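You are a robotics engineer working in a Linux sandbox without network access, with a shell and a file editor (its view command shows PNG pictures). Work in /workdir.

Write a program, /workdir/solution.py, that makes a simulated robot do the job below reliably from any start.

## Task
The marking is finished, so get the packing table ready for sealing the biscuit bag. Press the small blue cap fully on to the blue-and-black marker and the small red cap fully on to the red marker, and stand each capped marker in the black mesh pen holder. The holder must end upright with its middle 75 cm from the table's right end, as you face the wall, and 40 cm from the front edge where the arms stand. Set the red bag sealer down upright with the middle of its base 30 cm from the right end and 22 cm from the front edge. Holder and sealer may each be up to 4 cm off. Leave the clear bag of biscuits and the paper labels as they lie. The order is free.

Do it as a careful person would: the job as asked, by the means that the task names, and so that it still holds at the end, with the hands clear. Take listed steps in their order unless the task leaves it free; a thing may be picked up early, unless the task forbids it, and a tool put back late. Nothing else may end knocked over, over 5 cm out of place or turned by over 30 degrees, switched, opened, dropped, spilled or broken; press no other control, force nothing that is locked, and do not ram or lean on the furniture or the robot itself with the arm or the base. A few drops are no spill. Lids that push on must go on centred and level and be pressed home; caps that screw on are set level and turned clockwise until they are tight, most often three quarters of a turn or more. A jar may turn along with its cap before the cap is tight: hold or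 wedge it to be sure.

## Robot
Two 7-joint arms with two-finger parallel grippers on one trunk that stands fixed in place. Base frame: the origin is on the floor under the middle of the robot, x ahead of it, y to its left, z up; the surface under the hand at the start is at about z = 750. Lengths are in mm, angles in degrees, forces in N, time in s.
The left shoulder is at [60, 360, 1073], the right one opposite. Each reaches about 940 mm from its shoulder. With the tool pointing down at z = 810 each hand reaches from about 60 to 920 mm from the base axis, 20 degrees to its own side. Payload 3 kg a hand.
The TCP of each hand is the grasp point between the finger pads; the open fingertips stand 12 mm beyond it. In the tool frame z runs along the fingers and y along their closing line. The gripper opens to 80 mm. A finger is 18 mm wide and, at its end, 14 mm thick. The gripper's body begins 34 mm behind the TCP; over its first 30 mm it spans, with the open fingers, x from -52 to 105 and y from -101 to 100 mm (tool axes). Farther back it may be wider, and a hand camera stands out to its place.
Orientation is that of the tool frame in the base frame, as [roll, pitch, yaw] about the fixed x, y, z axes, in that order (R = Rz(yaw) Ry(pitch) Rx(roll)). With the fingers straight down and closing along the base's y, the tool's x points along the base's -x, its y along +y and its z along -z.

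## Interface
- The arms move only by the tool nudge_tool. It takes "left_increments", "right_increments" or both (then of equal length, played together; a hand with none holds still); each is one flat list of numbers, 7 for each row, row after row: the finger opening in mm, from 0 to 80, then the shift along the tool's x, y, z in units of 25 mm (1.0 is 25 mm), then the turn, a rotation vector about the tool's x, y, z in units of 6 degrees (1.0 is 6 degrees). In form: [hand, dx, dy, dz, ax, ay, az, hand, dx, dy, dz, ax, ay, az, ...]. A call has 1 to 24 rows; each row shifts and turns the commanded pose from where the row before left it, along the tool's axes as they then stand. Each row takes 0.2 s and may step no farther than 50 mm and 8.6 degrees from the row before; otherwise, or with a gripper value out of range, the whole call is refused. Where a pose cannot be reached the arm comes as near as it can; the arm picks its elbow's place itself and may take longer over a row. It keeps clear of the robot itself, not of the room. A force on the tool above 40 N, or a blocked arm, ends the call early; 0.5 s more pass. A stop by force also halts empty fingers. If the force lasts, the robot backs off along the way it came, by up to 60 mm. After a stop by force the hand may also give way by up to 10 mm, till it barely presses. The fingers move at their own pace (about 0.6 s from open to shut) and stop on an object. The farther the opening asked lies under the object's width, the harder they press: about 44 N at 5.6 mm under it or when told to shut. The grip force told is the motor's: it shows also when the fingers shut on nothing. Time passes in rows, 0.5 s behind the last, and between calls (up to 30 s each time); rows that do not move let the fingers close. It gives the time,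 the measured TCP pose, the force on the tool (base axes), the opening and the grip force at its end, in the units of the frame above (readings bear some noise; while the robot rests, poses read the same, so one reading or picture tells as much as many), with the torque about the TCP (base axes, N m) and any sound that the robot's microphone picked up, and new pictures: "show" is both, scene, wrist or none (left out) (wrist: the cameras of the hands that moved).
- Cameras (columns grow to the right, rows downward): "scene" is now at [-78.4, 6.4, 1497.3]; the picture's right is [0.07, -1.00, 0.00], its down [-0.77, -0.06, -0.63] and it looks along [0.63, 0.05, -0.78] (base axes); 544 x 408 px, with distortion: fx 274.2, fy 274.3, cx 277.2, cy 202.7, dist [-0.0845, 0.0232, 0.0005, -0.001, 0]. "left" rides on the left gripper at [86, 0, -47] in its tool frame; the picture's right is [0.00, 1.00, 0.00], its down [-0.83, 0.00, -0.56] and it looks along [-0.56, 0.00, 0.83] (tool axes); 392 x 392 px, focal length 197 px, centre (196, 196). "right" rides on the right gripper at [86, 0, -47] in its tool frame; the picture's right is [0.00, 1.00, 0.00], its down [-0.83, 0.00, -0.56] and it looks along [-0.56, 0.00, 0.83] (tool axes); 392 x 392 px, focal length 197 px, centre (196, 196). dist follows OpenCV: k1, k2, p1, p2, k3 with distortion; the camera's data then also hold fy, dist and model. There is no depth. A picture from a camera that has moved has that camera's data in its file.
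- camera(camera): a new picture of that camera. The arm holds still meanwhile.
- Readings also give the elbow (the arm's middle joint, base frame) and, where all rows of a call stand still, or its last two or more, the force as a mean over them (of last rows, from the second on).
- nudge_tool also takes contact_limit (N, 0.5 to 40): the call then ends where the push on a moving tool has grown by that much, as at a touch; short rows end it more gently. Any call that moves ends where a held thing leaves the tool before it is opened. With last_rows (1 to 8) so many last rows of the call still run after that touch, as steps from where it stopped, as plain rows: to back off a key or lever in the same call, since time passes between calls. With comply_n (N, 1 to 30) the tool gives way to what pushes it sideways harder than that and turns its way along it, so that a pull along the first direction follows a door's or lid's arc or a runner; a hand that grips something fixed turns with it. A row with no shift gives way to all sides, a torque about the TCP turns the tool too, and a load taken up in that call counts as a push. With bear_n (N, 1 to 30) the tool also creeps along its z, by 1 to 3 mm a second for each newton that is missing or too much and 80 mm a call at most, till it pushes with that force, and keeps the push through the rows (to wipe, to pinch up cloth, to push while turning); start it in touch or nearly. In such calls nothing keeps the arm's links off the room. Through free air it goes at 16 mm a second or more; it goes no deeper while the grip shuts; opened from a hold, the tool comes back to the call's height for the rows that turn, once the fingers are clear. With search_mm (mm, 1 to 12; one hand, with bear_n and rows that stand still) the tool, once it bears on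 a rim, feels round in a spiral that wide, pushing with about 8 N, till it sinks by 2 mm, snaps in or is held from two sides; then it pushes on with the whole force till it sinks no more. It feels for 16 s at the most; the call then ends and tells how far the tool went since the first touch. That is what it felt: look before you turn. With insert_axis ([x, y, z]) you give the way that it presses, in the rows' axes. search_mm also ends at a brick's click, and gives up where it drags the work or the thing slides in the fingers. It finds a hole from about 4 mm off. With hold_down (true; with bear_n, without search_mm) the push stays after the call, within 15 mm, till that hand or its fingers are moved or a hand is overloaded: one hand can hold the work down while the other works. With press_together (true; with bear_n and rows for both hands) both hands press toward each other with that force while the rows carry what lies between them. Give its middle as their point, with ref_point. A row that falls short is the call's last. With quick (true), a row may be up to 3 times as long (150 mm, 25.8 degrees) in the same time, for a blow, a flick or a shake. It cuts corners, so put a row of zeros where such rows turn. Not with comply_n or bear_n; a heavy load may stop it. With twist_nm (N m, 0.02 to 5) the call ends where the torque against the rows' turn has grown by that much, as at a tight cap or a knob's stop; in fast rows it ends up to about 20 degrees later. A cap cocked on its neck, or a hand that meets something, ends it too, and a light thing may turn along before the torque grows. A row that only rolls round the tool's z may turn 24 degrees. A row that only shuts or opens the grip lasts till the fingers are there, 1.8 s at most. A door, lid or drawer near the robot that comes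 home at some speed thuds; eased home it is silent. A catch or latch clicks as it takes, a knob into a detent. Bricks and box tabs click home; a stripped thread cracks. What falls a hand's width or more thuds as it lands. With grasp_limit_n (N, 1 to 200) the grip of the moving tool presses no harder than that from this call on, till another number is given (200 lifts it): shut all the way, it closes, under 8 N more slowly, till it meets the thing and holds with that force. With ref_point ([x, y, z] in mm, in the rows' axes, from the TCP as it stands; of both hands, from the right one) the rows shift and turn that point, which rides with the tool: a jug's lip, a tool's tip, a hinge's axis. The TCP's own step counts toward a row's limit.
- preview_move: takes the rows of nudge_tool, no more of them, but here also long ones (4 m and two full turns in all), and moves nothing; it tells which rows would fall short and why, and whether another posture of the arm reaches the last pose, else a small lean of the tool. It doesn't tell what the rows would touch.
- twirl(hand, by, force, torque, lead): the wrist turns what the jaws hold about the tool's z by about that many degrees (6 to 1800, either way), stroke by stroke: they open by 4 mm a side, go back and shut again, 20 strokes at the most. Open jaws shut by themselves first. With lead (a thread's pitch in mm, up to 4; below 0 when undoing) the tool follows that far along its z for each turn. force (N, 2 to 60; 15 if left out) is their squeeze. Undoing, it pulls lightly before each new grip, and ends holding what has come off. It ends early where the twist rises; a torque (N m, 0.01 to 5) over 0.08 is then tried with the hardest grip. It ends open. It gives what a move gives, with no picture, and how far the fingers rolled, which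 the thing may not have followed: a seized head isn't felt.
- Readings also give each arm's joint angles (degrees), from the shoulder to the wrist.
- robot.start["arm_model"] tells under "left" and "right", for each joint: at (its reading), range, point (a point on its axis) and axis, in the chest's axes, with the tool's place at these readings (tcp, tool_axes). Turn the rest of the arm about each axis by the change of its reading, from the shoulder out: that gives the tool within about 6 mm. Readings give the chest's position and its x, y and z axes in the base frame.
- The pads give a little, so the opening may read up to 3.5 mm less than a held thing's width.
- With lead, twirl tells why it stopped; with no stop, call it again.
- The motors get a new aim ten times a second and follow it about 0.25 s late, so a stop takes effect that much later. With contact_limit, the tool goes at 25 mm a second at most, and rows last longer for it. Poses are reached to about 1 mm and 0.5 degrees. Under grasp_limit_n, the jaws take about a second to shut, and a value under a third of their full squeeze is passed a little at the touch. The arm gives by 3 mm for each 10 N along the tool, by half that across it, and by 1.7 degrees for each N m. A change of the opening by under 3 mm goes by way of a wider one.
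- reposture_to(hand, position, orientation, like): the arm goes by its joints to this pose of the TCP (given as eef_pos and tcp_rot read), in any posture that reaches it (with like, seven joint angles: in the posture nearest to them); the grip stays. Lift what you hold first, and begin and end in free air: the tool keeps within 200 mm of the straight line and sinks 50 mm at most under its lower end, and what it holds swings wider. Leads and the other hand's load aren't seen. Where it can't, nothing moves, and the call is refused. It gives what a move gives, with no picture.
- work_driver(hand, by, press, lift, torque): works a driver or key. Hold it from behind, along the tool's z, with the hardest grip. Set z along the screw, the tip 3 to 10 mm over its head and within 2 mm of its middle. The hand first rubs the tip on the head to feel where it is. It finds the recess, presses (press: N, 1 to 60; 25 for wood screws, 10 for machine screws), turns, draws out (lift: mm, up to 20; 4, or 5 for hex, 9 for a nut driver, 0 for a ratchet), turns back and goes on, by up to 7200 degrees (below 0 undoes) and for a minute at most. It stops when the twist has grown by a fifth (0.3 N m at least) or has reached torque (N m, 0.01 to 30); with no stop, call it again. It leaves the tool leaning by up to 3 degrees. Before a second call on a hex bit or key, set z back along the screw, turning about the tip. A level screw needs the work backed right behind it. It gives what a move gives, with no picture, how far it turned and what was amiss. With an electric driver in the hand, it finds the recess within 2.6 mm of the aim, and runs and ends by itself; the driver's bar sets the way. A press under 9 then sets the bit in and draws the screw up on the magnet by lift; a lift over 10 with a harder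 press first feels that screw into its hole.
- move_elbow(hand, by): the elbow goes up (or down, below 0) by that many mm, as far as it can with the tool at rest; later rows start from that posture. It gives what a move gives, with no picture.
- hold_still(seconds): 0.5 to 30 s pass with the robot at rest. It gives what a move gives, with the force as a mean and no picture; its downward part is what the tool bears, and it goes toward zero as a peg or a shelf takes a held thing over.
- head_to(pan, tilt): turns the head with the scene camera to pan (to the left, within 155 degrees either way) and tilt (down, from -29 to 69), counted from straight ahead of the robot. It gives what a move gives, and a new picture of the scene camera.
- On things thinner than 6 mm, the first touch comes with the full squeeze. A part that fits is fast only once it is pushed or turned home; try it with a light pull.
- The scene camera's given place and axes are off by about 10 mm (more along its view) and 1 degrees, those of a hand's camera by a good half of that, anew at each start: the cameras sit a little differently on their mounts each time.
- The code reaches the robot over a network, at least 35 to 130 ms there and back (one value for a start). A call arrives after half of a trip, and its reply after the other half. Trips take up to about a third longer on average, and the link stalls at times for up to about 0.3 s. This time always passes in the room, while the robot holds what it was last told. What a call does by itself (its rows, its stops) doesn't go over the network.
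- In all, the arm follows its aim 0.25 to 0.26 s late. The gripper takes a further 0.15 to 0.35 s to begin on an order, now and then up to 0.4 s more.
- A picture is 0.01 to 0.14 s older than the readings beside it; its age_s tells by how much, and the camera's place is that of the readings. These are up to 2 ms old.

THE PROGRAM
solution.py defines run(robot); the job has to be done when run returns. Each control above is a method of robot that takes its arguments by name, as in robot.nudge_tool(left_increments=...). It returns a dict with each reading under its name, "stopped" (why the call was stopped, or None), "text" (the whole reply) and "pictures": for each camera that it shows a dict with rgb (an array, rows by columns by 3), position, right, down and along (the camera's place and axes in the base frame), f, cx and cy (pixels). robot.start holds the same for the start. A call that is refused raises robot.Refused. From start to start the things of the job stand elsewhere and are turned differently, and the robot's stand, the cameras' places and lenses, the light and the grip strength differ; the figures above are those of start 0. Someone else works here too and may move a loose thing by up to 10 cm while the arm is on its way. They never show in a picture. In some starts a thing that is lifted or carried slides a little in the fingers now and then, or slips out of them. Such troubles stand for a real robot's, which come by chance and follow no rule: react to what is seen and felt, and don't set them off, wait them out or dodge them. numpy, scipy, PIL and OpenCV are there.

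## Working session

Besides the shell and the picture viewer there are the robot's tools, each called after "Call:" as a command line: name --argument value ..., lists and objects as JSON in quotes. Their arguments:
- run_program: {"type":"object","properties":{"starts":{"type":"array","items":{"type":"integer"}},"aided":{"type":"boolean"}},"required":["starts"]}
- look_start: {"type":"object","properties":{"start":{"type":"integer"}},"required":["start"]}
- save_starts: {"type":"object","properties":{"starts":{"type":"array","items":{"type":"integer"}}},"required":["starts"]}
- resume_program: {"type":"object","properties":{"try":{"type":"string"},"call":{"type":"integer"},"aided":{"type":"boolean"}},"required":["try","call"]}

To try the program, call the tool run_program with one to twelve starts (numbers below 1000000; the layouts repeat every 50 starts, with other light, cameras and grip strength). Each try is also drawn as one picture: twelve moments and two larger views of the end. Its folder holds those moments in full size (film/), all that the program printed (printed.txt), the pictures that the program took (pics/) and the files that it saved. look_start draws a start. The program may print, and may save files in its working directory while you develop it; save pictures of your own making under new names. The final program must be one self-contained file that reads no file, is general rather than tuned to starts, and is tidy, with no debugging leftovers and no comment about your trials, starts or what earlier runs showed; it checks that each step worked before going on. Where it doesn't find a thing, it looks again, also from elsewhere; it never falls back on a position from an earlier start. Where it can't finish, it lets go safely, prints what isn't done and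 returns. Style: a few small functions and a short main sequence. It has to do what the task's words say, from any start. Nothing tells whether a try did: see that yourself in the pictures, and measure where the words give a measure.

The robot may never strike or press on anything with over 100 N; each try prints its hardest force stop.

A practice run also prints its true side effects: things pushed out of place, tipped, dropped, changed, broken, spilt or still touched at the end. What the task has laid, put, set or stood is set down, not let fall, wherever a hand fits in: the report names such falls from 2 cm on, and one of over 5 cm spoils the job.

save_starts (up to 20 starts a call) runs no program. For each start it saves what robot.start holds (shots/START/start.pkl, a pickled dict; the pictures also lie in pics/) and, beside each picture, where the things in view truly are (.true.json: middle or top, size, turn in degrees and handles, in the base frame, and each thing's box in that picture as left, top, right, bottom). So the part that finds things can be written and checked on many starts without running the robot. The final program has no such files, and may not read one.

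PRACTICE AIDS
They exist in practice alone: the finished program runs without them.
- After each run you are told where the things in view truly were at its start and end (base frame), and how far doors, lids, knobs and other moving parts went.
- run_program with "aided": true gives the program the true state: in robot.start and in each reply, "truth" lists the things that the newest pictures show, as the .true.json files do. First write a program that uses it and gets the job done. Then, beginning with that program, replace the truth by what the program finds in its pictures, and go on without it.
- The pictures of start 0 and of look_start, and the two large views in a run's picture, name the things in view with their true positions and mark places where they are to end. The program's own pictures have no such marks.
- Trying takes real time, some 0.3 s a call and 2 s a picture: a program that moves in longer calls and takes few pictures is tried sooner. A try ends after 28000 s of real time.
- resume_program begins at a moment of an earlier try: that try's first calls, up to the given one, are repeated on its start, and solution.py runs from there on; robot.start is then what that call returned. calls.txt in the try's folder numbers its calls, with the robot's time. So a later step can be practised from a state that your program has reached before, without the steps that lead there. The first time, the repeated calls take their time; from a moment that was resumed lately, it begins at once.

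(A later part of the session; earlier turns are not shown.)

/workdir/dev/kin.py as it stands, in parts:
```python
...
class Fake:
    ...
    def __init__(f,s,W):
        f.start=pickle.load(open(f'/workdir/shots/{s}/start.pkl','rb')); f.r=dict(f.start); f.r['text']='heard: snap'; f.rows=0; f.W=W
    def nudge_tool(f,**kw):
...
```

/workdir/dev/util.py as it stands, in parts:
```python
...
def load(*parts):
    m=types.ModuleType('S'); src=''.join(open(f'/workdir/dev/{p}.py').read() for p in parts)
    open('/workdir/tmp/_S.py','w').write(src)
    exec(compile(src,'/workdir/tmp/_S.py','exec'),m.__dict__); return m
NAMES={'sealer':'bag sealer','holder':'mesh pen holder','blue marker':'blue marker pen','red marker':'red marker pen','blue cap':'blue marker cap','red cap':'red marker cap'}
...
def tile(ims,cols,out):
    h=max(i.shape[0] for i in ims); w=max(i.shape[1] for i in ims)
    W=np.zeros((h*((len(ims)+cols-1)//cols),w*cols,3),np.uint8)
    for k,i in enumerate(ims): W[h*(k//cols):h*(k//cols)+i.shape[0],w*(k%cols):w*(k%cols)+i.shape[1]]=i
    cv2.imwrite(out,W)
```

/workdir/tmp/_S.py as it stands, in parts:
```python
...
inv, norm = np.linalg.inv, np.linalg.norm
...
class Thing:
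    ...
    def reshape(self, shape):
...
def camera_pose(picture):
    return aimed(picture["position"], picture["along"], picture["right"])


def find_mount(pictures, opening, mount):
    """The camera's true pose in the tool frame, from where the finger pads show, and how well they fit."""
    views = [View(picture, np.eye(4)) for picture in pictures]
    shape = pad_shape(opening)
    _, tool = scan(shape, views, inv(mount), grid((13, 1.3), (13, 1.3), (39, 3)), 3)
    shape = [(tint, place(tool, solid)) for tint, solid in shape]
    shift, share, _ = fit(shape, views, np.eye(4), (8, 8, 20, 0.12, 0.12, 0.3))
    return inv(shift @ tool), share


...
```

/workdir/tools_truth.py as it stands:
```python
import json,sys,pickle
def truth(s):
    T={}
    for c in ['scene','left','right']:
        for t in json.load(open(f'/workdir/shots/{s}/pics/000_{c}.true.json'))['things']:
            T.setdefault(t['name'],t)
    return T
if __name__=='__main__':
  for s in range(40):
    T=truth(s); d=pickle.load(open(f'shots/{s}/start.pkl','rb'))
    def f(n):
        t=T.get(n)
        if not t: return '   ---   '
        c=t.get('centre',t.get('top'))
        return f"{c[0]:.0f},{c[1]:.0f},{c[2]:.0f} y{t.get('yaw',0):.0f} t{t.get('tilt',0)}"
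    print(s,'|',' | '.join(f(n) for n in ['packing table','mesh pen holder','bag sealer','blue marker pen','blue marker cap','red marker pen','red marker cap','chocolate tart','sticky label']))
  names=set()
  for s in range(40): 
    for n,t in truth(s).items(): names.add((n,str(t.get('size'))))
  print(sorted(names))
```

Call:
run_program --starts '[9,10,11,12,13,14,16,18]' --aided true

```text
start 9: the program ran to its end; ended at 242 s after 181 calls; force stops 0; side effects: none; picture: runs/018_start9/film.png
truly, at the start (base frame, mm): mesh pen holder middle [670.0, 146.0, 796.0], turned 164.0 degrees; packing table top [690.0, 50.0, 750.0], turned -90.0 degrees; blue marker pen middle [405.0, 130.0, 755.0], turned -90.0 degrees; red marker pen middle [535.0, -200.0, 755.0], turned -90.0 degrees; bag sealer middle [657.0, -326.0, 789.0], turned 160.0 degrees; blue marker cap middle [600.0, 150.0, 763.0], turned -90.0 degrees; sticky label middle [570.0, 237.0, 752.0], turned -59.0 degrees; backing paper middle [570.0, 237.0, 750.0], turned -59.0 degrees; sealer arm middle [723.0, -351.0, 919.0], turned to 0.1 degrees (shut 0.0, open 70.0); pillow biscuit middle [540.0, 16.0, 767.0], turned 23.0 degrees; sealer timer dial middle [537.0, -281.0, 780.0], turned to 77.1 degrees (shut 0.0, open 270.0); chocolate tart middle [554.0, 18.0, 756.0], turned -72.0 degrees; pillow biscuit middle [527.0, 15.0, 755.0], turned 16.0 degrees; pillow biscuit middle [534.0, -6.0, 765.0], turned 32.0 degrees; pillow biscuit middle [509.0, 21.0, 755.0], turned -69.0 degrees; pillow biscuit middle [587.0, 4.0, 755.0], turned -52.0 degrees
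truly, at the end (base frame, mm): mesh pen holder middle [741.0, 142.0, 796.0], turned 167.0 degrees; packing table top [690.0, 50.0, 750.0], turned -90.0 degrees; blue marker pen middle [719.0, 176.0, 819.0], turned 141.0 degrees; red marker pen middle [708.0, 122.0, 818.0], turned -39.0 degrees; bag sealer middle [586.0, -319.0, 789.0], turned 160.0 degrees; sealer arm middle [651.0, -343.0, 920.0], turned to 0.0 degrees (shut 0.0, open 70.0); blue marker cap middle [713.0, 186.0, 873.0], turned -103.0 degrees; sticky label middle [570.0, 237.0, 752.0], turned -59.0 degrees; sealer timer dial middle [466.0, -274.0, 780.0], turned to 77.1 degrees (shut 0.0, open 270.0); pillow biscuit middle [540.0, 16.0, 767.0], turned 23.0 degrees; pillow biscuit middle [509.0, 21.0, 755.0], turned -69.0 degrees; pillow biscuit middle [544.0, -56.0, 755.0], turned -102.0 degrees; chocolate tart middle [560.0, -32.0, 766.0], turned -33.0 degrees; pillow biscuit middle [527.0, 15.0, 755.0], turned 16.0 degrees; chocolate tart middle [554.0, 18.0, 756.0], turned -72.0 degrees; pillow biscuit middle [534.0, -6.0, 765.0], turned 32.0 degrees
truly, parts that move: sealer arm turns from 0 (shut) to 70 (open) degrees: 0.1 at the start, -0 to 1.5 on the way, 0 at the end; sealer timer dial turns from 0 (shut) to 270 (open) degrees: 77.1 at the start, 77.1 to 77.1 on the way, 77.1 at the end; sealer switch pin slides from 0 (shut) to 5 (open) mm: -0 at the start, -0 to -0 on the way, -0 at the end
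50 hold blue marker d [0.9 3.6] -0.6 0.82 110 err [ 0.1 -0.4  3.7]
50 hold blue cap d [-0.8 -2. ] 0.6 0.81 41 err [ 0.5 -0.2 -1.4]
56 press (0, 0) -1.9 True F [ -0.7  -0.4 -11.8]
61 SLID ('left', 'blue marker') [ 0.   0.  60.9] -> [ 0.1 -0.1 65.2] w 8.9 z 987 down [0.2 0.1 1. ] 10
62 hold blue marker d [-13.6 -24.1] -2.6 0.57 71 err [-14.6  -0.1 -19.2]
96 hold red marker d [0.6 2.8] -0.2 0.97 140 err [0.9 0.4 3.8]
96 hold red cap d [-0.9 -1.3] 1.0 0.95 39 err [ 0.3 -0.4 -1.4]
100 press (0, 0) -2.2 True F [-1.7  0.2  0. ]
101 press (0, 0) -2.7 True F [-2.8  1.4 -7.7]
106 SLID ('left', 'red marker') [-1.2  0.  60.4] -> [-0.3 -0.1 65.1] w 9.8 z 986 down [ 0.1 -0.2  1. ] 11
107 hold red marker d [ -7.3 -11.9] -1.6 0.91 116 err [-8.3  0.1 -7.9]
124 SLID ('right', 'sealer') [ 35.5  -0.2 227.2] -> [ 23.   -0.5 229.1] w 37.0 z 1035 down [-0. -0.  1.] 3
The table is ready.
calls 136 pics 26 cpu 22

start 10: the program ran to its end; ended at 259 s after 185 calls; force stops 0; side effects: none; picture: runs/018_start10/film.png
truly, at the start (base frame, mm): mesh pen holder middle [615.0, 324.0, 796.0], turned -117.0 degrees; packing table top [640.0, 50.0, 750.0], turned -90.0 degrees; blue marker pen middle [355.0, 130.0, 755.0], turned -90.0 degrees; red marker pen middle [485.0, -200.0, 755.0], turned -90.0 degrees; bag sealer middle [687.0, -262.0, 789.0], turned -68.0 degrees; sealer arm middle [661.0, -197.0, 920.0], turned to 0.1 degrees (shut 0.0, open 70.0); red marker cap middle [520.0, -150.0, 763.0], turned -90.0 degrees; sticky label middle [520.0, 237.0, 752.0], turned -59.0 degrees; chocolate tart middle [510.0, -32.0, 766.0], turned -33.0 degrees; pillow biscuit middle [494.0, -56.0, 755.0], turned -102.0 degrees; blue marker cap middle [550.0, 150.0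, 763.0], turned -90.0 degrees; pillow biscuit middle [534.0, -20.0, 755.0], turned -60.0 degrees; pillow biscuit middle [484.0, -6.0, 765.0], turned 32.0 degrees; pillow biscuit middle [504.0, -10.0, 755.0], turned 20.0 degrees; pillow biscuit middle [484.0, -17.0, 755.0], turned -3.0 degrees; pillow biscuit middle [522.0, -5.0, 755.0], turned -2.0 degrees
truly, at the end (base frame, mm): mesh pen holder middle [697.0, 129.0, 796.0], turned -117.0 degrees; packing table top [640.0, 50.0, 750.0], turned -90.0 degrees; blue marker pen middle [660.0, 117.0, 818.0], turned 149.0 degrees; red marker pen middle [684.0, 166.0, 818.0], turned -23.0 degrees; bag sealer middle [518.0, -320.0, 789.0], turned -68.0 degrees; sealer arm middle [492.0, -256.0, 919.0], turned to 0.5 degrees (shut 0.0, open 70.0); red marker cap middle [681.0, 181.0, 872.0], turned -61.0 degrees; sticky label middle [520.0, 237.0, 752.0], turned -59.0 degrees; sealer timer dial middle [565.0, -439.0, 780.0], turned to 77.1 degrees (shut 0.0, open 270.0); pillow biscuit middle [490.0, 16.0, 767.0], turned 23.0 degrees; pillow biscuit middle [459.0, 21.0, 755.0], turned -69.0 degrees; chocolate tart middle [504.0, 18.0, 756.0], turned -72.0 degrees; pillow biscuit middle [477.0, 15.0, 755.0], turned 16.0 degrees; pillow biscuit middle [484.0, -6.0, 765.0], turned 32.0 degrees; chocolate tart middle [510.0, -32.0, 766.0], turned -33.0 degrees
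truly, parts that move: sealer arm turns from 0 (shut) to 70 (open) degrees: 0.1 at the start, -0 to 0.5 on the way, 0.5 at the end; sealer timer dial turns from 0 (shut) to 270 (open) degrees: 77.1 at the start, 77.1 to 77.1 on the way, 77.1 at the end
50 hold blue marker d [-0.9  1.8] -0.1 0.81 115 err [-0.1 -0.2  2. ]
50 hold blue cap d [ 0.9 -0.5] 0.6 1.0 53 err [ 1.8 -0.4 -0.8]
55 miss (0, 0) 19.6 F [ 0.2 -0.8  0.4]
60 press (0, 2) -1.5 True F [-0.2  1.   0.1]
61 press (0, 2) -1.4 True F [-0.8  2.4 -5. ]
67 hold blue marker d [2.7 0.5] 1.4 0.97 119 err [2.1 0.6 2.7]
100 hold red marker d [-0.   0.9] -0.6 0.9 122 err [0.2 0.6 1.7]
100 hold red cap d [0.7 0.1] -0.4 0.98 56 err [ 1.8  0.2 -0.3]
103 press (0, 0) -1.3 True F [-2.1  0.7 -0.1]
104 press (0, 0) -1.7 True F [-4.6  1.9 -6.1]
109 SLID ('left', 'red marker') [ 1.   0.  62.7] -> [ 0.5 -0.6 64.9] w 9.9 z 989 down [0.1 0.2 1. ] 11
110 hold red marker d [-4.7 -2.9] -1.4 0.72 91 err [-4.  -0.7 -1.5]
The table is ready.
calls 138 pics 26 cpu 24

start 11: the program ran to its end; ended at 247 s after 181 calls; force stops 0; side effects: none; picture: runs/018_start11/film.png
truly, at the start (base frame, mm): mesh pen holder middle [688.0, 341.0, 796.0], turned 56.0 degrees; packing table top [690.0, 50.0, 750.0], turned -90.0 degrees; blue marker pen middle [405.0, 130.0, 755.0], turned -90.0 degrees; red marker pen middle [535.0, -200.0, 755.0], turned -90.0 degrees; bag sealer middle [775.0, -199.0, 789.0], turned 8.0 degrees; sealer arm middle [705.0, -209.0, 919.0], turned to 0.1 degrees (shut 0.0, open 70.0); red marker cap middle [570.0, -150.0, 763.0], turned -90.0 degrees; chocolate tart middle [560.0, -32.0, 766.0], turned -33.0 degrees; pillow biscuit middle [544.0, -56.0, 755.0], turned -102.0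 degrees; pillow biscuit middle [549.0, -36.0, 755.0], turned -68.0 degrees; pillow biscuit middle [584.0, -20.0, 755.0], turned -60.0 degrees; pillow biscuit middle [534.0, -6.0, 765.0], turned 32.0 degrees; biscuit bag middle [607.0, 1.0, 755.0]; pillow biscuit middle [572.0, -5.0, 755.0], turned -2.0 degrees; pillow biscuit middle [554.0, -10.0, 755.0], turned 20.0 degrees; pillow biscuit middle [534.0, -17.0, 755.0], turned -3.0 degrees
truly, at the end (base frame, mm): mesh pen holder middle [738.0, 134.0, 796.0], turned 49.0 degrees; packing table top [690.0, 50.0, 750.0], turned -90.0 degrees; blue marker pen middle [700.0, 131.0, 818.0], turned 163.0 degrees; red marker pen middle [735.0, 173.0, 818.0], turned -22.0 degrees; bag sealer middle [549.0, -318.0, 789.0], turned 8.0 degrees; sealer arm middle [479.0, -328.0, 920.0], turned to -0.0 degrees (shut 0.0, open 70.0); sealer timer dial middle [676.0, -301.0, 780.0], turned to 77.1 degrees (shut 0.0, open 270.0); red marker cap middle [734.0, 188.0, 872.0], turned -76.0 degrees; sticky label middle [570.0, 237.0, 752.0], turned -59.0 degrees; pillow biscuit middle [540.0, 16.0, 767.0], turned 23.0 degrees; pillow biscuit middle [544.0, -56.0, 755.0], turned -102.0 degrees; pillow biscuit middle [509.0, 21.0, 755.0], turned -69.0 degrees; chocolate tart middle [560.0, -32.0, 766.0], turned -33.0 degrees; pillow biscuit middle [527.0, 15.0, 755.0], turned 16.0 degrees; chocolate tart middle [554.0, 18.0, 756.0], turned -72.0 degrees
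truly, parts that move: sealer arm turns from 0 (shut) to 70 (open) degrees: 0.1 at the start, -0 to 1.2 on the way, -0 at the end; sealer timer dial turns from 0 (shut) to 270 (open) degrees: 77.1 at the start, 77.1 to 77.1 on the way, 77.1 at the end
50 hold blue marker d [1.  3.4] -0.6 0.77 105 err [ 0.9 -0.4  2.3]
50 hold blue cap d [-0.3 -0.9] 1.1 0.96 51 err [ 0.2  0.4 -0.8]
56 press (0, 0) -1.9 True F [ -0.8  -0.9 -11.9]
61 SLID ('left', 'blue marker') [-0.1  0.  62.4] -> [ 1.  -0.8 65.4] w 9.4 z 990 down [ 0.2 -0.1  1. ] 10
62 hold blue marker d [-13.8 -20.2] -6.3 0.6 82 err [-16.8  -0.9 -14.5]
94 hold red marker d [0.7 1.2] -0.8 0.86 114 err [ 0.1 -0.1  3. ]
94 hold red cap d [ 0.3 -0.7] -0.3 0.83 44 err [ 0.2 -0.5 -0.5]
99 press (0, 0) -2.1 True F [-1.   1.  -1.1]
100 press (0, 0) -2.1 True F [-4.2  2.5 -6.7]
105 SLID ('left', 'red marker') [ 0.7  0.  61.2] -> [ 0.4 -0.2 63.8] w 9.6 z 987 down [0.1 0.2 1. ] 11
106 hold red marker d [ 0.3 -1.3] 1.3 0.99 117 err [0.2 0.8 1.2]
108 hold red marker d [-4.5 -2.9] -2.2 0.94 111 err [-4.3  0.1 -1.3]
123 SLID ('right', 'sealer') [-37.2  -0.2 227.8] -> [-30.    0.3 228.5] w 36.6 z 1034 down [-0. -0.  1.] 2
124 SLID ('right', 'sealer') [-30.    0.3 228.5] -> [-19.5   0.4 230.6] w 36.6 z 1035 down [-0. -0.  1.] 5
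The table is ready.
calls 136 pics 27 cpu 22

start 12: the program ran to its end; ended at 245 s after 190 calls; force stops 0; side effects: none; picture: runs/018_start12/film.png
truly, at the start (base frame, mm): mesh pen holder middle [730.0, 183.0, 796.0], turned 68.0 degrees; packing table top [740.0, 50.0, 750.0], turned -90.0 degrees; blue marker pen middle [455.0, 130.0, 755.0], turned -90.0 degrees; red marker pen middle [585.0, -200.0, 755.0], turned -90.0 degrees; bag sealer middle [721.0, -360.0, 789.0], turned -179.0 degrees; sealer arm middle [791.0, -359.0, 919.0], turned to 0.1 degrees (shut 0.0, open 70.0); red marker cap middle [620.0, -150.0, 763.0], turned -90.0 degrees; sealer timer dial middle [593.0, -362.0, 780.0], turned to 77.1 degrees (shut 0.0, open 270.0); pillow biscuit middle [594.0, -56.0, 755.0], turned -102.0 degrees; chocolate tart middle [610.0, -32.0, 766.0], turned -33.0 degrees; pillow biscuit middle [599.0, -36.0, 755.0], turned -68.0 degrees; pillow biscuit middle [584.0, -6.0, 765.0], turned 32.0 degrees; blue marker cap middle [650.0, 150.0, 763.0], turned -90.0 degrees; pillow biscuit middle [634.0, -20.0, 755.0], turned -60.0 degrees; pillow biscuit middle [584.0, -17.0, 755.0], turned -3.0 degrees; sticky label middle [620.0, 237.0, 752.0], turned -59.0 degrees
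truly, at the end (base frame, mm): mesh pen holder middle [801.0, 135.0, 796.0], turned 67.0 degrees; packing table top [740.0, 50.0, 750.0], turned -90.0 degrees; blue marker pen middle [767.0, 121.0, 817.0], turned 172.0 degrees; red marker pen middle [787.0, 171.0, 818.0], turned -6.0 degrees; bag sealer middle [636.0, -319.0, 789.0], turned -179.0 degrees; sealer arm middle [707.0, -318.0, 920.0], turned to -0.0 degrees (shut 0.0, open 70.0); sealer timer dial middle [508.0, -320.0, 780.0], turned to 77.1 degrees (shut 0.0, open 270.0); sticky label middle [620.0, 237.0, 752.0], turned -59.0 degrees; red marker cap middle [780.0, 185.0, 871.0], turned -56.0 degrees; blue marker cap middle [750.0, 115.0, 871.0], turned -77.0 degrees; pillow biscuit middle [594.0, -56.0, 755.0], turned -102.0 degrees; chocolate tart middle [610.0, -32.0, 766.0], turned -33.0 degrees; pillow biscuit middle [559.0, 20.0, 755.0], turned -69.0 degrees; pillow biscuit middle [590.0, 16.0, 767.0], turned 23.0 degrees; pillow biscuit middle [634.0, -20.0, 755.0], turned -60.0 degrees
truly, parts that move: sealer arm turns from 0 (shut) to 70 (open) degrees: 0.1 at the start, -0 to 0.5 on the way, -0 at the end; sealer timer dial turns from 0 (shut) to 270 (open) degrees: 77.1 at the start, 77.1 to 77.1 on the way, 77.1 at the end; sealer switch pin slides from 0 (shut) to 5 (open) mm: -0 at the start, -0 to -0 on the way, -0 at the end
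52 hold blue marker d [0.6 2. ] -0.5 0.78 106 err [ 0.1 -0.   3.7]
52 hold blue cap d [-0.8 -1.8] 2.1 0.7 35 err [-0.5 -0.2 -2.5]
58 press (0, 0) -1.8 True F [  1.    0.1 -10.2]
63 SLID ('left', 'blue marker') [-0.3  0.  60.3] -> [ 0.6  0.3 63.9] w 9.2 z 985 down [ 0.1 -0.1  1. ] 10
64 hold blue marker d [ 2. -0.] -1.4 0.8 91 err [1.2 0.3 3.6]
102 hold red marker d [0.5 0.8] -0.1 0.88 117 err [-0.6  0.4  1.7]
102 hold red cap d [-1.2 -1.9] 1.1 0.9 51 err [-1.4 -0.  -1.9]
108 press (0, 0) 0.5 True F [-0.8 -0.5  0.8]
109 press (0, 0) 0.4 True F [-1.9 -0.9 -1. ]
115 hold red marker d [-0.2 -0.7] -0.3 0.99 115 err [-1.2 -0.   1. ]
132 SLID ('right', 'sealer') [ 36.9  -0.2 227. ] -> [ 19.5  -0.3 230.1] w 36.9 z 1035 down [-0. -0.  1.] 4
The table is ready.
calls 144 pics 26 cpu 26

start 13: the program ran to its end; ended at 287 s after 235 calls; force stops 0; side effects: none; picture: runs/018_start13/film.png
truly, at the start (base frame, mm): mesh pen holder middle [747.0, 294.0, 796.0], turned -67.0 degrees; packing table top [740.0, 50.0, 750.0], turned -90.0 degrees; blue marker pen middle [455.0, 130.0, 755.0], turned -90.0 degrees; red marker pen middle [585.0, -200.0, 755.0], turned -90.0 degrees; bag sealer middle [838.0, -249.0, 789.0], turned -72.0 degrees; sticky label middle [620.0, 237.0, 752.0], turned -59.0 degrees; blue marker cap middle [650.0, 150.0, 763.0], turned -90.0 degrees; sealer arm middle [816.0, -182.0, 920.0], turned to 0.0 degrees (shut 0.0, open 70.0); red marker cap middle [620.0, -150.0, 763.0], turned -90.0 degrees; pillow biscuit middle [590.0, 16.0, 767.0], turned 23.0 degrees; pillow biscuit middle [559.0, 20.0, 755.0], turned -69.0 degrees; pillow biscuit middle [577.0, 15.0, 755.0], turned 16.0 degrees; chocolate tart middle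 [604.0, 18.0, 756.0], turned -72.0 degrees; pillow biscuit middle [584.0, -6.0, 765.0], turned 32.0 degrees; pillow biscuit middle [582.0, 0.0, 755.0], turned 27.0 degrees; pillow biscuit middle [604.0, -10.0, 755.0], turned 20.0 degrees
truly, at the end (base frame, mm): mesh pen holder middle [800.0, 136.0, 796.0], turned -67.0 degrees; packing table top [740.0, 50.0, 750.0], turned -90.0 degrees; blue marker pen middle [765.0, 150.0, 818.0], turned -174.0 degrees; red marker pen middle [785.0, 100.0, 818.0], turned -15.0 degrees; bag sealer middle [617.0, -314.0, 789.0], turned -70.0 degrees; sealer arm middle [594.0, -249.0, 919.0], turned to 0.3 degrees (shut 0.0, open 70.0); sticky label middle [620.0, 237.0, 752.0], turned -59.0 degrees; blue marker cap middle [749.0, 157.0, 871.0], turned -64.0 degrees; pillow biscuit middle [594.0, -56.0, 755.0], turned -102.0 degrees; red marker cap middle [779.0, 87.0, 872.0], turned -74.0 degrees; chocolate tart middle [610.0, -32.0, 766.0], turned -33.0 degrees; pillow biscuit middle [559.0, 20.0, 755.0], turned -69.0 degrees; pillow biscuit middle [590.0, 16.0, 767.0], turned 23.0 degrees; pillow biscuit middle [634.0, -20.0, 755.0], turned -60.0 degrees
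truly, parts that move: sealer arm turns from 0 (shut) to 70 (open) degrees: 0 at the start, 0 to 0.3 on the way, 0.3 at the end; sealer timer dial turns from 0 (shut) to 270 (open) degrees: 77.1 at the start, 77.1 to 77.1 on the way, 77.1 at the end; sealer switch pin slides from 0 (shut) to 5 (open) mm: -0 at the start, -0 to -0 on the way, -0 at the end
52 hold blue marker d [0.7 2.1] -0.7 0.87 124 err [-0.  -0.   1.5]
52 hold blue cap d [ 0.2 -0.7] -1.6 0.78 44 err [ 1.1 -0.5 -0.2]
58 press (0, 0) -0.6 True F [-1.4  0.7 -1. ]
59 press (0, 0) -0.4 True F [-5.5  3.1 -6.7]
64 SLID ('left', 'blue marker') [ 2.5  0.  62.6] -> [ 1.7 -1.5 64.2] w 9.2 z 992 down [0.2 0.1 1. ] 13
65 hold blue marker d [5.5 2.6] 6.0 0.69 77 err [ 5.7 -0.4  5.7]
102 hold red marker d [0.1 0.8] -0.6 0.98 139 err [0.1 0.1 2.6]
102 hold red cap d [-3.8 -0.2] 19.0 0.81 42 err [-2.1 -0.  -1.2]
107 miss (0, 0) 20.5 F [-0.  -0.1  0. ]
114 press (0, 2) -1.0 False F [-1.8 -0.2 -1.3]
115 press (0, 2) -1.1 False F [ 1.9 -2.9 -8.6]
115 miss (0, 2) -1.1 F [ 1.9 -2.9 -8.6]
121 miss (0, -2) 21.7 F [-0.4  1.  -0.6]
127 hold red marker d [0.1 1.1] -0.0 0.72 66 err [ 0.1 -0.2  3.7]
127 hold red cap d [3.1 1.6] -15.1 0.94 46 err [ 0.3  0.  -0.8]
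131 press (0, 0) -3.0 True F [  1.4   0.3 -10.6]
136 SLID ('left', 'red marker') [-2.5  0.  61. ] -> [-2.8 -0.1 63.7] w 9.2 z 989 down [-0.1 -0.2  1. ] 11
137 hold red marker d [ 2. -0.] 1.9 0.97 113 err [ 2.  -0.3  3.7]
The table is ready.
calls 167 pics 29 cpu 27

start 14: the program ran to its end; ended at 309 s after 231 calls; force stops 0; side effects: none; picture: runs/018_start14/film.png
truly, at the start (base frame, mm): mesh pen holder middle [654.0, 328.0, 796.0], turned -92.0 degrees; packing table top [690.0, 50.0, 750.0], turned -90.0 degrees; blue marker pen middle [405.0, 130.0, 755.0], turned -90.0 degrees; red marker pen middle [535.0, -200.0, 755.0], turned -90.0 degrees; bag sealer middle [743.0, -309.0, 789.0], turned -43.0 degrees; sealer arm middle [692.0, -261.0, 919.0], turned to 0.1 degrees (shut 0.0, open 70.0); red marker cap middle [570.0, -150.0, 763.0], turned -90.0 degrees; sticky label middle [570.0, 237.0, 752.0], turned -59.0 degrees; backing paper middle [570.0, 237.0, 750.0], turned -59.0 degrees; chocolate tart middle [560.0, -32.0, 766.0], turned -33.0 degrees; blue marker cap middle [600.0, 150.0, 763.0], turned -90.0 degrees; pillow biscuit middle [544.0, -56.0, 755.0], turned -102.0 degrees; pillow biscuit middle [534.0, -6.0, 765.0], turned 32.0 degrees; pillow biscuit middle [534.0, -17.0, 755.0], turned -3.0 degrees; pillow biscuit middle [584.0, -20.0, 755.0], turned -60.0 degrees; pillow biscuit middle [540.0, 16.0, 767.0], turned 23.0 degrees
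truly, at the end (base frame, mm): mesh pen holder middle [750.0, 133.0, 796.0], turned -91.0 degrees; packing table top [690.0, 50.0, 750.0], turned -90.0 degrees; blue marker pen middle [722.0, 161.0, 818.0], turned 161.0 degrees; red marker pen middle [722.0, 106.0, 818.0], turned -1.0 degrees; bag sealer middle [576.0, -321.0, 789.0], turned -48.0 degrees; sealer arm middle [533.0, -273.0, 918.0], turned to 3.6 degrees (shut 0.0, open 70.0); blue marker cap middle [713.0, 172.0, 872.0], turned -87.0 degrees; sticky label middle [570.0, 237.0, 752.0], turned -59.0 degrees; red marker cap middle [711.0, 95.0, 871.0], turned -97.0 degrees; pillow biscuit middle [540.0, 16.0, 767.0], turned 23.0 degrees; pillow biscuit middle [509.0, 21.0, 755.0], turned -69.0 degrees; pillow biscuit middle [544.0, -56.0, 755.0], turned -102.0 degrees; chocolate tart middle [560.0, -32.0, 766.0], turned -33.0 degrees; pillow biscuit middle [527.0, 15.0, 755.0], turned 16.0 degrees; chocolate tart middle [554.0, 18.0, 756.0], turned -72.0 degrees; pillow biscuit middle [534.0, -6.0, 765.0], turned 32.0 degrees
truly, parts that move: sealer arm turns from 0 (shut) to 70 (open) degrees: 0.1 at the start, -0 to 3.6 on the way, 3.6 at the end; sealer timer dial turns from 0 (shut) to 270 (open) degrees: 77.1 at the start, 77.1 to 77.1 on the way, 77.1 at the end
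52 hold blue marker d [0.2 3. ] -0.5 0.73 113 err [0.  0.4 2.2]
52 hold blue cap d [ 0.3 -0.5] 1.0 0.83 44 err [ 1.1 -0.2  0.2]
58 press (0, 0) -1.9 True F [ -1.8   0.9 -10.4]
64 SLID ('left', 'blue marker') [-0.5  0.  61.6] -> [-0.5 -0.8 64.5] w 9.4 z 987 down [0.2 0.1 1. ] 10
65 hold blue marker d [-5.1 -4.2] -2.8 0.94 117 err [-5.5  0.2 -1.2]
95 SLID ('left', 'red cap') [0.2 0.  8.8] -> [2.6 0.1 8.3] w 9.9 z 790 down [0. 0. 1.] 0
103 hold red marker d [-0.3  1.7] -0.3 0.88 135 err [ 0.6 -0.3  2.3]
103 hold red cap d [-0.2 -0.2] 0.2 0.71 40 err [ 0.9 -0.2 -0.1]
107 miss (0, 0) 19.6 F [-0.1  0.4 -1.6]
114 press (0, 2) -2.3 True F [ 0.   0.7 -1. ]
115 press (0, 2) -2.2 True F [-1.7  3.  -4. ]
121 SLID ('left', 'red marker') [ 1.9  0.  62.4] -> [ 3.  -0.1 65.2] w 9.8 z 988 down [ 0.1 -0.2  1. ] 11
122 hold red marker d [-0.7 -1.7] -0.1 0.99 126 err [-1.7 -0.1  1.1]
139 SLID ('right', 'sealer') [-37.7  -1.6 227.1] -> [-35.2  -4.1 247.7] w 36.1 z 1039 down [ 0. -0.  1.] 1
140 SLID ('right', 'sealer') [-35.2  -4.1 247.7] -> [-58.8  41.8 235.9] w 37.7 z 1039 down [-0. -0.  1.] 14
141 SLID ('right', 'sealer') [-58.8  41.8 235.9] -> [-49.6  31.  240.8] w 36.9 z 1039 down [-0. -0.  1.] 10
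164 SLID ('right', 'sealer') [-49.6  31.  240.8] -> [-40.6  -0.9 225. ] w 36.8 z 1033 down [-0. -0.  1.] 1
The table is ready.
calls 177 pics 32 cpu 30

start 16: the program ran to its end; ended at 304 s after 216 calls; force stops 0; side effects: none; picture: runs/018_start16/film.png
truly, at the start (base frame, mm): mesh pen holder middle [676.0, 265.0, 796.0], turned 175.0 degrees; packing table top [690.0, 50.0, 750.0], turned -90.0 degrees; blue marker pen middle [404.0, 128.0, 755.0], turned -87.0 degrees; red marker pen middle [535.0, -200.0, 755.0], turned -90.0 degrees; bag sealer middle [808.0, -167.0, 789.0], turned 6.0 degrees; sealer arm middle [738.0, -175.0, 919.0], turned to 0.1 degrees (shut 0.0, open 70.0); red marker cap middle [570.0, -150.0, 763.0], turned -90.0 degrees; sticky label middle [570.0, 237.0, 752.0], turned -59.0 degrees; backing paper middle [570.0, 237.0, 750.0], turned -59.0 degrees; blue marker cap middle [600.0, 150.0, 763.0], turned -90.0 degrees; chocolate tart middle [560.0, -32.0, 766.0], turned -32.0 degrees; pillow biscuit middle [544.0, -56.0, 755.0], turned -102.0 degrees; pillow biscuit middle [549.0, -36.0, 755.0], turned -67.0 degrees; pillow biscuit middle [534.0, -6.0, 765.0], turned 32.0 degrees; pillow biscuit middle [534.0, -17.0, 755.0], turned -3.0 degrees; pillow biscuit middle [584.0, -20.0, 755.0], turned -60.0 degrees
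truly, at the end (base frame, mm): mesh pen holder middle [750.0, 135.0, 796.0], turned 176.0 degrees; packing table top [690.0, 50.0, 750.0], turned -90.0 degrees; blue marker pen middle [725.0, 164.0, 818.0], turned -128.0 degrees; red marker pen middle [721.0, 109.0, 818.0], turned -23.0 degrees; bag sealer middle [566.0, -317.0, 789.0], turned 6.0 degrees; sealer arm middle [496.0, -325.0, 920.0], turned to -0.0 degrees (shut 0.0, open 70.0); blue marker cap middle [714.0, 175.0, 872.0], turned -89.0 degrees; sealer timer dial middle [693.0, -303.0, 780.0], turned to 77.1 degrees (shut 0.0, open 270.0); sticky label middle [570.0, 237.0, 752.0], turned -59.0 degrees; red marker cap middle [708.0, 100.0, 872.0], turned -69.0 degrees; biscuit bag middle [569.0, -61.0, 755.0]; chocolate tart middle [504.0, -63.0, 766.0], turned -80.0 degrees; pillow biscuit middle [537.0, -65.0, 755.0], turned -87.0 degrees; pillow biscuit middle [510.0, -75.0, 755.0], turned -57.0 degrees; pillow biscuit middle [554.0, -48.0, 755.0], turned -81.0 degrees; pillow biscuit middle [536.0, -45.0, 755.0], turned -29.0 degrees
truly, parts that move: sealer arm turns from 0 (shut) to 70 (open) degrees: 0.1 at the start, -0 to 0.2 on the way, -0 at the end; sealer switch pin slides from 0 (shut) to 5 (open) mm: -0 at the start, -0 to -0 on the way, -0 at the end; sealer timer dial turns from 0 (shut) to 270 (open) degrees: 77.1 at the start, 77.1 to 77.1 on the way, 77.1 at the end
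36 SETBACK the blue marker was missed do>cap_marker>fetch>pick
70 hold blue marker d [0.1 2.8] -0.5 0.65 86 err [ 0.3 -0.   3.6]
70 hold blue cap d [-0.7 -0. ] 1.1 0.88 46 err [ 1.1 -0.3  0.1]
76 press (0, 0) -3.2 True F [ -2.9   0.7 -11. ]
81 SLID ('left', 'blue marker') [ 0.3  0.  61.3] -> [ 0.8 -0.3 64.1] w 8.9 z 987 down [0.1 0.1 1. ] 10
82 hold blue marker d [ 0.2 -2.2] 0.1 0.88 93 err [-0.6 -0.2  1.6]
115 hold red marker d [-0.3  1.7] 0.0 0.95 122 err [-0.3 -0.1  2.8]
115 hold red cap d [-0.6 -0.3] 1.6 0.63 35 err [0.2 0.6 0.1]
121 press (0, 0) -2.9 True F [-0.7  0.8 -1.2]
122 press (0, 0) -2.9 True F [-2.4 -2.5 -7.6]
127 SLID ('left', 'red marker') [ 0.3  0.  61.7] -> [ 1.2  0.2 64.9] w 9.6 z 988 down [ 0.1 -0.2  1. ] 10
128 hold red marker d [ 0.2 -1.8] 0.2 0.94 110 err [-0.7  0.2  1.4]
142 SLID ('right', 'sealer') [-36.7   0.4 226.9] -> [-129.7   49.5  247.6] w 0.2 z 1035 down [ 0. -0.  1.] 0
142 STOP stopped in row 8 (right hand): the held thing left the tool; the commanded pose is now the measured one
142 SETBACK the sealer slipped out of the fingers do>carry>set_down>reach>play
157 SLID ('right', 'sealer') [-129.7   49.5  247.6] -> [-36.9   0.5 226.9] w 37.0 z 1033 down [-0.  0.  1.] 1
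The table is ready.
calls 170 pics 36 cpu 32

start 18: the program ran to its end; ended at 230 s after 173 calls; force stops 0; side effects: none; picture: runs/018_start18/film.png
truly, at the start (base frame, mm): mesh pen holder middle [659.0, 278.0, 796.0], turned 11.0 degrees; packing table top [640.0, 100.0, 750.0], turned -90.0 degrees; blue marker pen middle [355.0, 180.0, 755.0], turned -90.0 degrees; red marker pen middle [485.0, -150.0, 755.0], turned -90.0 degrees; bag sealer middle [630.0, -349.0, 789.0], turned -149.0 degrees; sealer arm middle [690.0, -313.0, 919.0], turned to 0.1 degrees (shut 0.0, open 70.0); blue marker cap middle [550.0, 200.0, 763.0], turned -90.0 degrees; red marker cap middle [520.0, -100.0, 763.0], turned -90.0 degrees; pillow biscuit middle [490.0, 66.0, 767.0], turned 23.0 degrees; sticky label middle [519.0, 287.0, 752.0], turned -59.0 degrees; backing paper middle [519.0, 287.0, 750.0], turned -59.0 degrees; chocolate tart middle [504.0, 68.0, 756.0], turned -72.0 degrees; pillow biscuit middle [484.0, 44.0, 765.0], turned 32.0 degrees; pillow biscuit middle [459.0, 71.0, 755.0], turned -69.0 degrees; pillow biscuit middle [477.0, 65.0, 755.0], turned 16.0 degrees; pillow biscuit middle [482.0, 50.0, 755.0], turned 27.0 degrees
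truly, at the end (base frame, mm): mesh pen holder middle [703.0, 182.0, 796.0], turned 12.0 degrees; packing table top [640.0, 100.0, 750.0], turned -90.0 degrees; blue marker pen middle [671.0, 203.0, 818.0], turned -166.0 degrees; red marker pen middle [681.0, 151.0, 818.0], turned 7.0 degrees; bag sealer middle [526.0, -264.0, 789.0], turned -149.0 degrees; sealer arm middle [586.0, -228.0, 919.0], turned to 0.1 degrees (shut 0.0, open 70.0); blue marker cap middle [657.0, 211.0, 872.0], turned -72.0 degrees; red marker cap middle [675.0, 136.0, 871.0], turned -70.0 degrees; sticky label middle [519.0, 287.0, 752.0], turned -59.0 degrees; pillow biscuit middle [490.0, 66.0, 767.0], turned 23.0 degrees; sealer timer dial middle [416.0, -329.0, 780.0], turned to 77.1 degrees (shut 0.0, open 270.0); pillow biscuit middle [459.0, 71.0, 755.0], turned -69.0 degrees; chocolate tart middle [504.0, 68.0, 756.0], turned -72.0 degrees; pillow biscuit middle [477.0, 65.0, 755.0], turned 16.0 degrees; pillow biscuit middle [484.0, 44.0, 765.0], turned 32.0 degrees; pillow biscuit middle [537.0, 54.0, 755.0], turned -52.0 degrees
truly, parts that move: sealer arm turns from 0 (shut) to 70 (open) degrees: 0.1 at the start, -0 to 0.8 on the way, 0.1 at the end; sealer timer dial turns from 0 (shut) to 270 (open) degrees: 77.1 at the start, 77.1 to 77.1 on the way, 77.1 at the end; sealer switch pin slides from 0 (shut) to 5 (open) mm: -0 at the start, -0 to -0 on the way, -0 at the end
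32 SLID ('right', 'blue marker') [0.  0.  7.5] -> [2.8 0.5 7.7] w 8.9 z 781 down [-0. -0.  1.] 90
47 hold blue marker d [-0.6 -1.1] -0.0 0.81 97 err [ 0.2 -0.1  2.1]
47 hold blue cap d [-0.2 -1.3] 1.3 0.72 37 err [-0.1 -0.4 -1.4]
53 press (0, 0) -0.7 True F [ -1.1   0.7 -11.7]
58 SLID ('left', 'blue marker') [-0.9  0.  62.7] -> [-0.4  0.1 65.3] w 9.2 z 989 down [0.1 0.1 1. ] 10
59 hold blue marker d [ 1.1 -1.4] -1.2 0.94 107 err [-0.4  0.1  1. ]
89 SLID ('left', 'red cap') [-0.3  0.   8.4] -> [-1.   0.1 11. ] w 9.7 z 911 down [-0.   0.7  0.7] 45
91 hold red marker d [ 0.6 -0.8] -0.1 0.87 106 err [0.  0.3 0.4]
91 hold red cap d [-0.1  1.6] 1.4 0.87 49 err [-0.7  0.1 -1. ]
97 press (0, 0) 0.3 True F [-1.   0.6 -0.2]
98 press (0, 0) 0.6 True F [-1.8 -0.7 -0.1]
104 hold red marker d [ 0.5 -0.2] -0.3 0.97 111 err [0.1 0.  0.6]
The table is ready.
calls 129 pics 26 cpu 20
```

```bash
cd /workdir; cat dev/calls.py; cat > dev/track.py <<'EOF'
"""when did things move: python track.py RUN"""
from util import *
start,log=pickle.load(open(sys.argv[1]+'/log.pkl','rb'))
names=sys.argv[2:] or list(NAMES.values())+['biscuit bag','sticky label']
last={}
for n,(name,kw,r) in enumerate([('start',{},start)]+log):
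    if not isinstance(r,dict): continue
    for t in r.get('truth') or []:
        if t['name'] in names and 'centre' in t:
            c=np.array(t['centre']); k=t['name']
            if k not in last or np.linalg.norm(c-last[k][1])>3:
                print(n,k,c,t.get('yaw'),t.get('tilt'),'prev seen',last.get(k,(None,))[0]); last[k]=(n,c)
            else: last[k]=(n,last[k][1])
EOF
cd dev; python track.py ../runs/018_start16 'biscuit bag' 'blue marker pen' 'bag sealer' 'sticky label'; python calls.py ../runs/018_start16 25 40;  python calls.py ../runs/018_start16 136 146
```

```text
"""python dev/calls.py RUN first last: one line a call"""
from util import *
start,log=pickle.load(open(sys.argv[1]+'/log.pkl','rb'))
for i in range(int(sys.argv[2])-1,min(len(log),int(sys.argv[3]))):
    n,k,r=log[i]
    if n!='nudge_tool': print(i+1,n,k); continue
    for h in ('left','right'):
        if h+'_increments' in k:
            print(i+1,h[0],len(k[h+'_increments'])//7,r[h+'_eef_pos'],r[h+'_tcp_rot'],'F',r[h+'_force'],'T',r[h+'_ft_torque'],'w',r[h+'_gripper_width'],r[h+'_grip_force'],k.get('contact_limit',''),(r['stopped'] or '')[14:60])
0 blue marker pen [404. 128. 755.] -87.0 90 prev seen None
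0 bag sealer [ 808. -167.  789.] 6.0 0 prev seen None
0 sticky label [570. 237. 752.] -59.0 0 prev seen None
5 biscuit bag [607.   1. 755.] None None prev seen None
31 blue marker pen [405. 134. 755.] -78.0 90 prev seen 30
33 blue marker pen [406. 129. 755.] -87.0 90 prev seen 32
34 blue marker pen [405. 157. 755.] -87.0 90 prev seen 33
35 blue marker pen [400. 154. 755.] -63.0 90 prev seen 34
55 blue marker pen [399. 156. 773.] -63.0 90 prev seen 54
56 blue marker pen [ 518. -401.  810.] 134.0 90 prev seen 55
63 blue marker pen [ 520. -400.  807.] 135.0 90 prev seen 62
65 blue marker pen [594. 193. 834.] -115.0 45 prev seen 64
76 blue marker pen [594. 189. 829.] -115.0 46 prev seen 75
78 blue marker pen [591. 187. 829.] -115.0 46 prev seen 77
81 blue marker pen [733. 161. 924.] -127.0 10 prev seen 80
83 blue marker pen [730. 159. 925.] -128.0 10 prev seen 82
84 blue marker pen [730. 160. 830.] -128.0 10 prev seen 83
85 blue marker pen [731. 160. 819.] -128.0 10 prev seen 84
86 blue marker pen [725. 164. 818.] -128.0 16 prev seen 85
141 bag sealer [ 807. -168.  806.] 6.0 0 prev seen 140
142 bag sealer [ 773. -188.  789.] 6.0 0 prev seen 141
157 bag sealer [ 770. -188.  806.] 6.0 1 prev seen 156
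158 bag sealer [ 569. -316.  805.] 6.0 1 prev seen 157
158 biscuit bag [569. -61. 755.] None None prev seen 157
159 bag sealer [ 568. -316.  791.] 6.0 1 prev seen 158
25 camera {'camera': 'right'}
26 r 2 [403.2, 130.6, 791.2] [179.9, 0.1, 3.4] F [-0.4, -0.2, 0.0] T [0.02, -0.02, 0.02] w 20.9 0.0  
27 r 1 [403.4, 129.2, 789.5] [179.9, 0.1, 3.4] F [0.1, -0.3, 0.0] T [-0.01, -0.01, -0.02] w 20.9 0.0  
28 r 1 [402.3, 129.8, 790.5] [-179.6, -0.4, 3.9] F [0.5, 1.1, -0.6] T [-0.02, 0.01, 0.0] w 20.9 0.2  
29 r 1 [403.6, 129.2, 790.6] [179.9, 0.1, 3.4] F [-0.1, 0.6, 0.6] T [-0.02, -0.01, 0.01] w 20.9 0.0  
30 r 10 [403.2, 129.4, 766.9] [179.9, 0.1, 3.4] F [-1.4, -0.1, -0.1] T [0.0, -0.04, 0.03] w 20.9 0.4 3  10 (right hand): the force on the tool change
31 r 5 [403.2, 129.4, 766.9] [179.9, 0.1, 3.4] F [-0.5, -0.2, 0.8] T [-0.03, 0.01, 0.01] w 20.9 0.3  
32 r 1 [403.2, 129.4, 766.9] [179.9, 0.1, 3.4] F [-0.8, 0.6, 0.4] T [-0.04, -0.02, 0.0] w 20.9 0.3  
33 r 5 [403.3, 129.3, 766.9] [179.9, 0.1, 3.4] F [0.5, -0.9, -0.3] T [0.01, -0.01, 0.05] w 8.1 42.3  
34 r 10 [402.0, 156.9, 766.9] [179.9, 0.0, 3.5] F [1.2, -0.1, -0.5] T [0.02, 0.0, 0.01] w 8.1 41.8 5 
35 r 5 [402.0, 156.9, 766.9] [179.9, 0.1, 3.5] F [-0.6, 0.5, 0.2] T [0.01, 0.0, 0.0] w 24.2 0.0  
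36 r 4 [401.2, 157.1, 837.9] [-179.9, -0.2, 3.5] F [-0.5, -0.6, 0.3] T [0.01, -0.02, -0.01] w 24.2 0.1  
37 r 24 [445.5, -212.4, 1108.7] [162.3, -6.8, -111.0] F [-0.5, 0.0, 0.1] T [-0.06, -0.03, -0.01] w 79.6 0.0  
38 r 10 [471.5, -429.8, 1109.3] [-179.9, -30.1, 179.9] F [0.0, 0.3, 0.0] T [-0.04, -0.03, 0.03] w 79.6 0.0  
39 camera {'camera': 'right'}
40 r 7 [619.2, -269.2, 1129.6] [180.0, -12.2, 179.9] F [-0.2, 0.4, 0.2] T [-0.02, 0.02, -0.02] w 79.6 0.1  
136 camera {'camera': 'right'}
137 r 2 [770.0, -172.1, 1043.7] [179.9, 0.3, -173.4] F [-0.5, -0.1, 0.3] T [0.0, -0.01, -0.02] w 72.0 0.0  
138 r 10 [770.5, -172.6, 1017.2] [179.9, -0.3, -173.4] F [1.1, 0.0, -0.3] T [0.03, -0.02, -0.03] w 72.0 0.1 3 
139 r 1 [770.2, -171.0, 1016.2] [-179.6, 0.1, -173.4] F [-0.7, 0.8, 1.0] T [0.0, -0.01, 0.03] w 72.0 0.1  
140 r 5 [770.4, -171.3, 1015.9] [-179.8, 0.0, -173.4] F [-0.1, -0.9, -0.2] T [0.02, 0.03, 0.01] w 36.7 41.9  
141 r 3 [770.6, -172.1, 1033.6] [-179.7, -0.1, -173.4] F [-0.5, 0.6, -9.8] T [0.0, 0.31, 0.01] w 36.7 41.9  
142 r 12 [647.2, -252.2, 1035.2] [180.0, 0.6, -173.5] F [-1.3, -1.1, 0.5] T [0.15, -0.04, -0.01] w 0.2 33.2   8 (right hand): the held thing left the tool;
143 r 9 [473.3, -426.2, 1109.6] [-180.0, -30.2, -179.9] F [0.3, -0.3, 0.3] T [0.02, -0.01, 0.02] w 80.0 0.1  
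144 camera {'camera': 'right'}
145 r 7 [617.2, -272.7, 1130.1] [-180.0, -12.0, 179.9] F [-1.2, -1.2, -0.4] T [0.03, 0.02, 0.01] w 80.0 0.0  
146 camera {'camera': 'right'}
```

View /workdir/runs/018_start16/film.png

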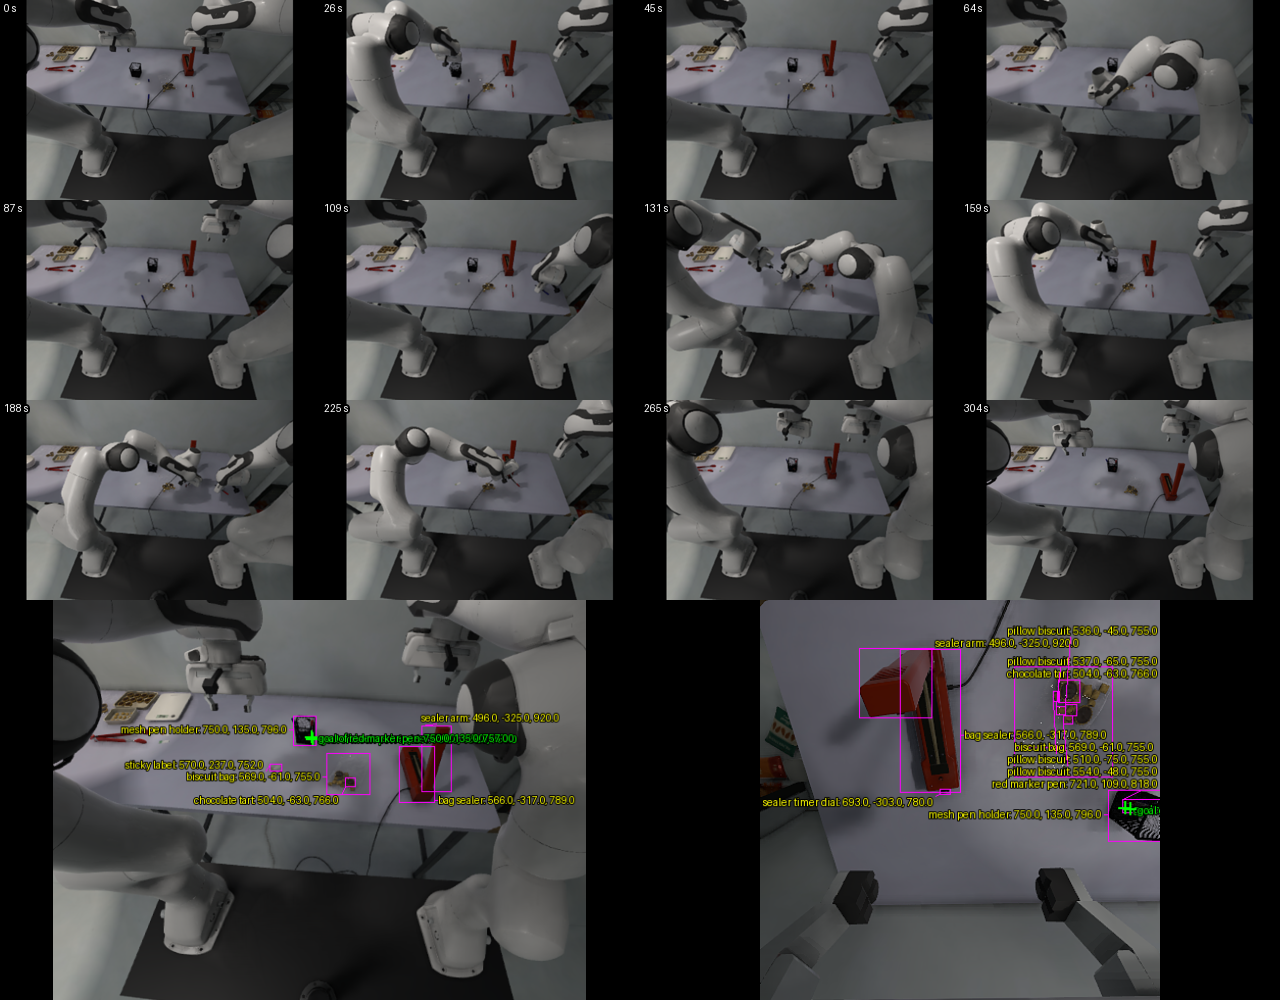

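```bash
cd /workdir/dev
cat > t_top.py <<'EOF'
from util import *
import json
ims=[]
for s in map(int,sys.argv[1:]):
    d=pickle.load(open(f'/workdir/shots/{s}/start.pkl','rb')); p=d['pictures']['scene']; T=truth(s)
    c=np.array(T['packing table']['top'])-[340,670,0]
    Yt,Xt=np.meshgrid(np.arange(1000,0,-3.2),np.arange(730,-20,-3.2))
    P=np.stack([Xt+c[0],Yt+c[1],0*Xt+752],-1)-p['position']
    L=P@np.array([p['right'],p['down'],p['along']]).T
    uv,_=cv2.projectPoints(L.reshape(-1,3),np.zeros(3),np.zeros(3),np.array([[p['f'],0,p['cx']],[0,p['fy'],p['cy']],[0,0,1]]),np.array(p['dist']))
    im=cv2.remap(p['rgb'],uv.reshape(*Xt.shape,2).astype(np.float32),None,cv2.INTER_CUBIC).astype(float)
    im=(im/np.median(im)*150).clip(0,255).astype(np.uint8)[...,::-1].copy()
    cv2.putText(im,f"{s} {T['bag sealer']['yaw']:.0f}",(3,15),0,.5,(0,255,255),1); ims.append(im)
tile(ims,5,'../tmp/f.png')
EOF
python t_top.py $(seq 0 19); cp ../tmp/f.png ../tmp/f1.png; python t_top.py $(seq 20 39)
```

```text
(no output)
```

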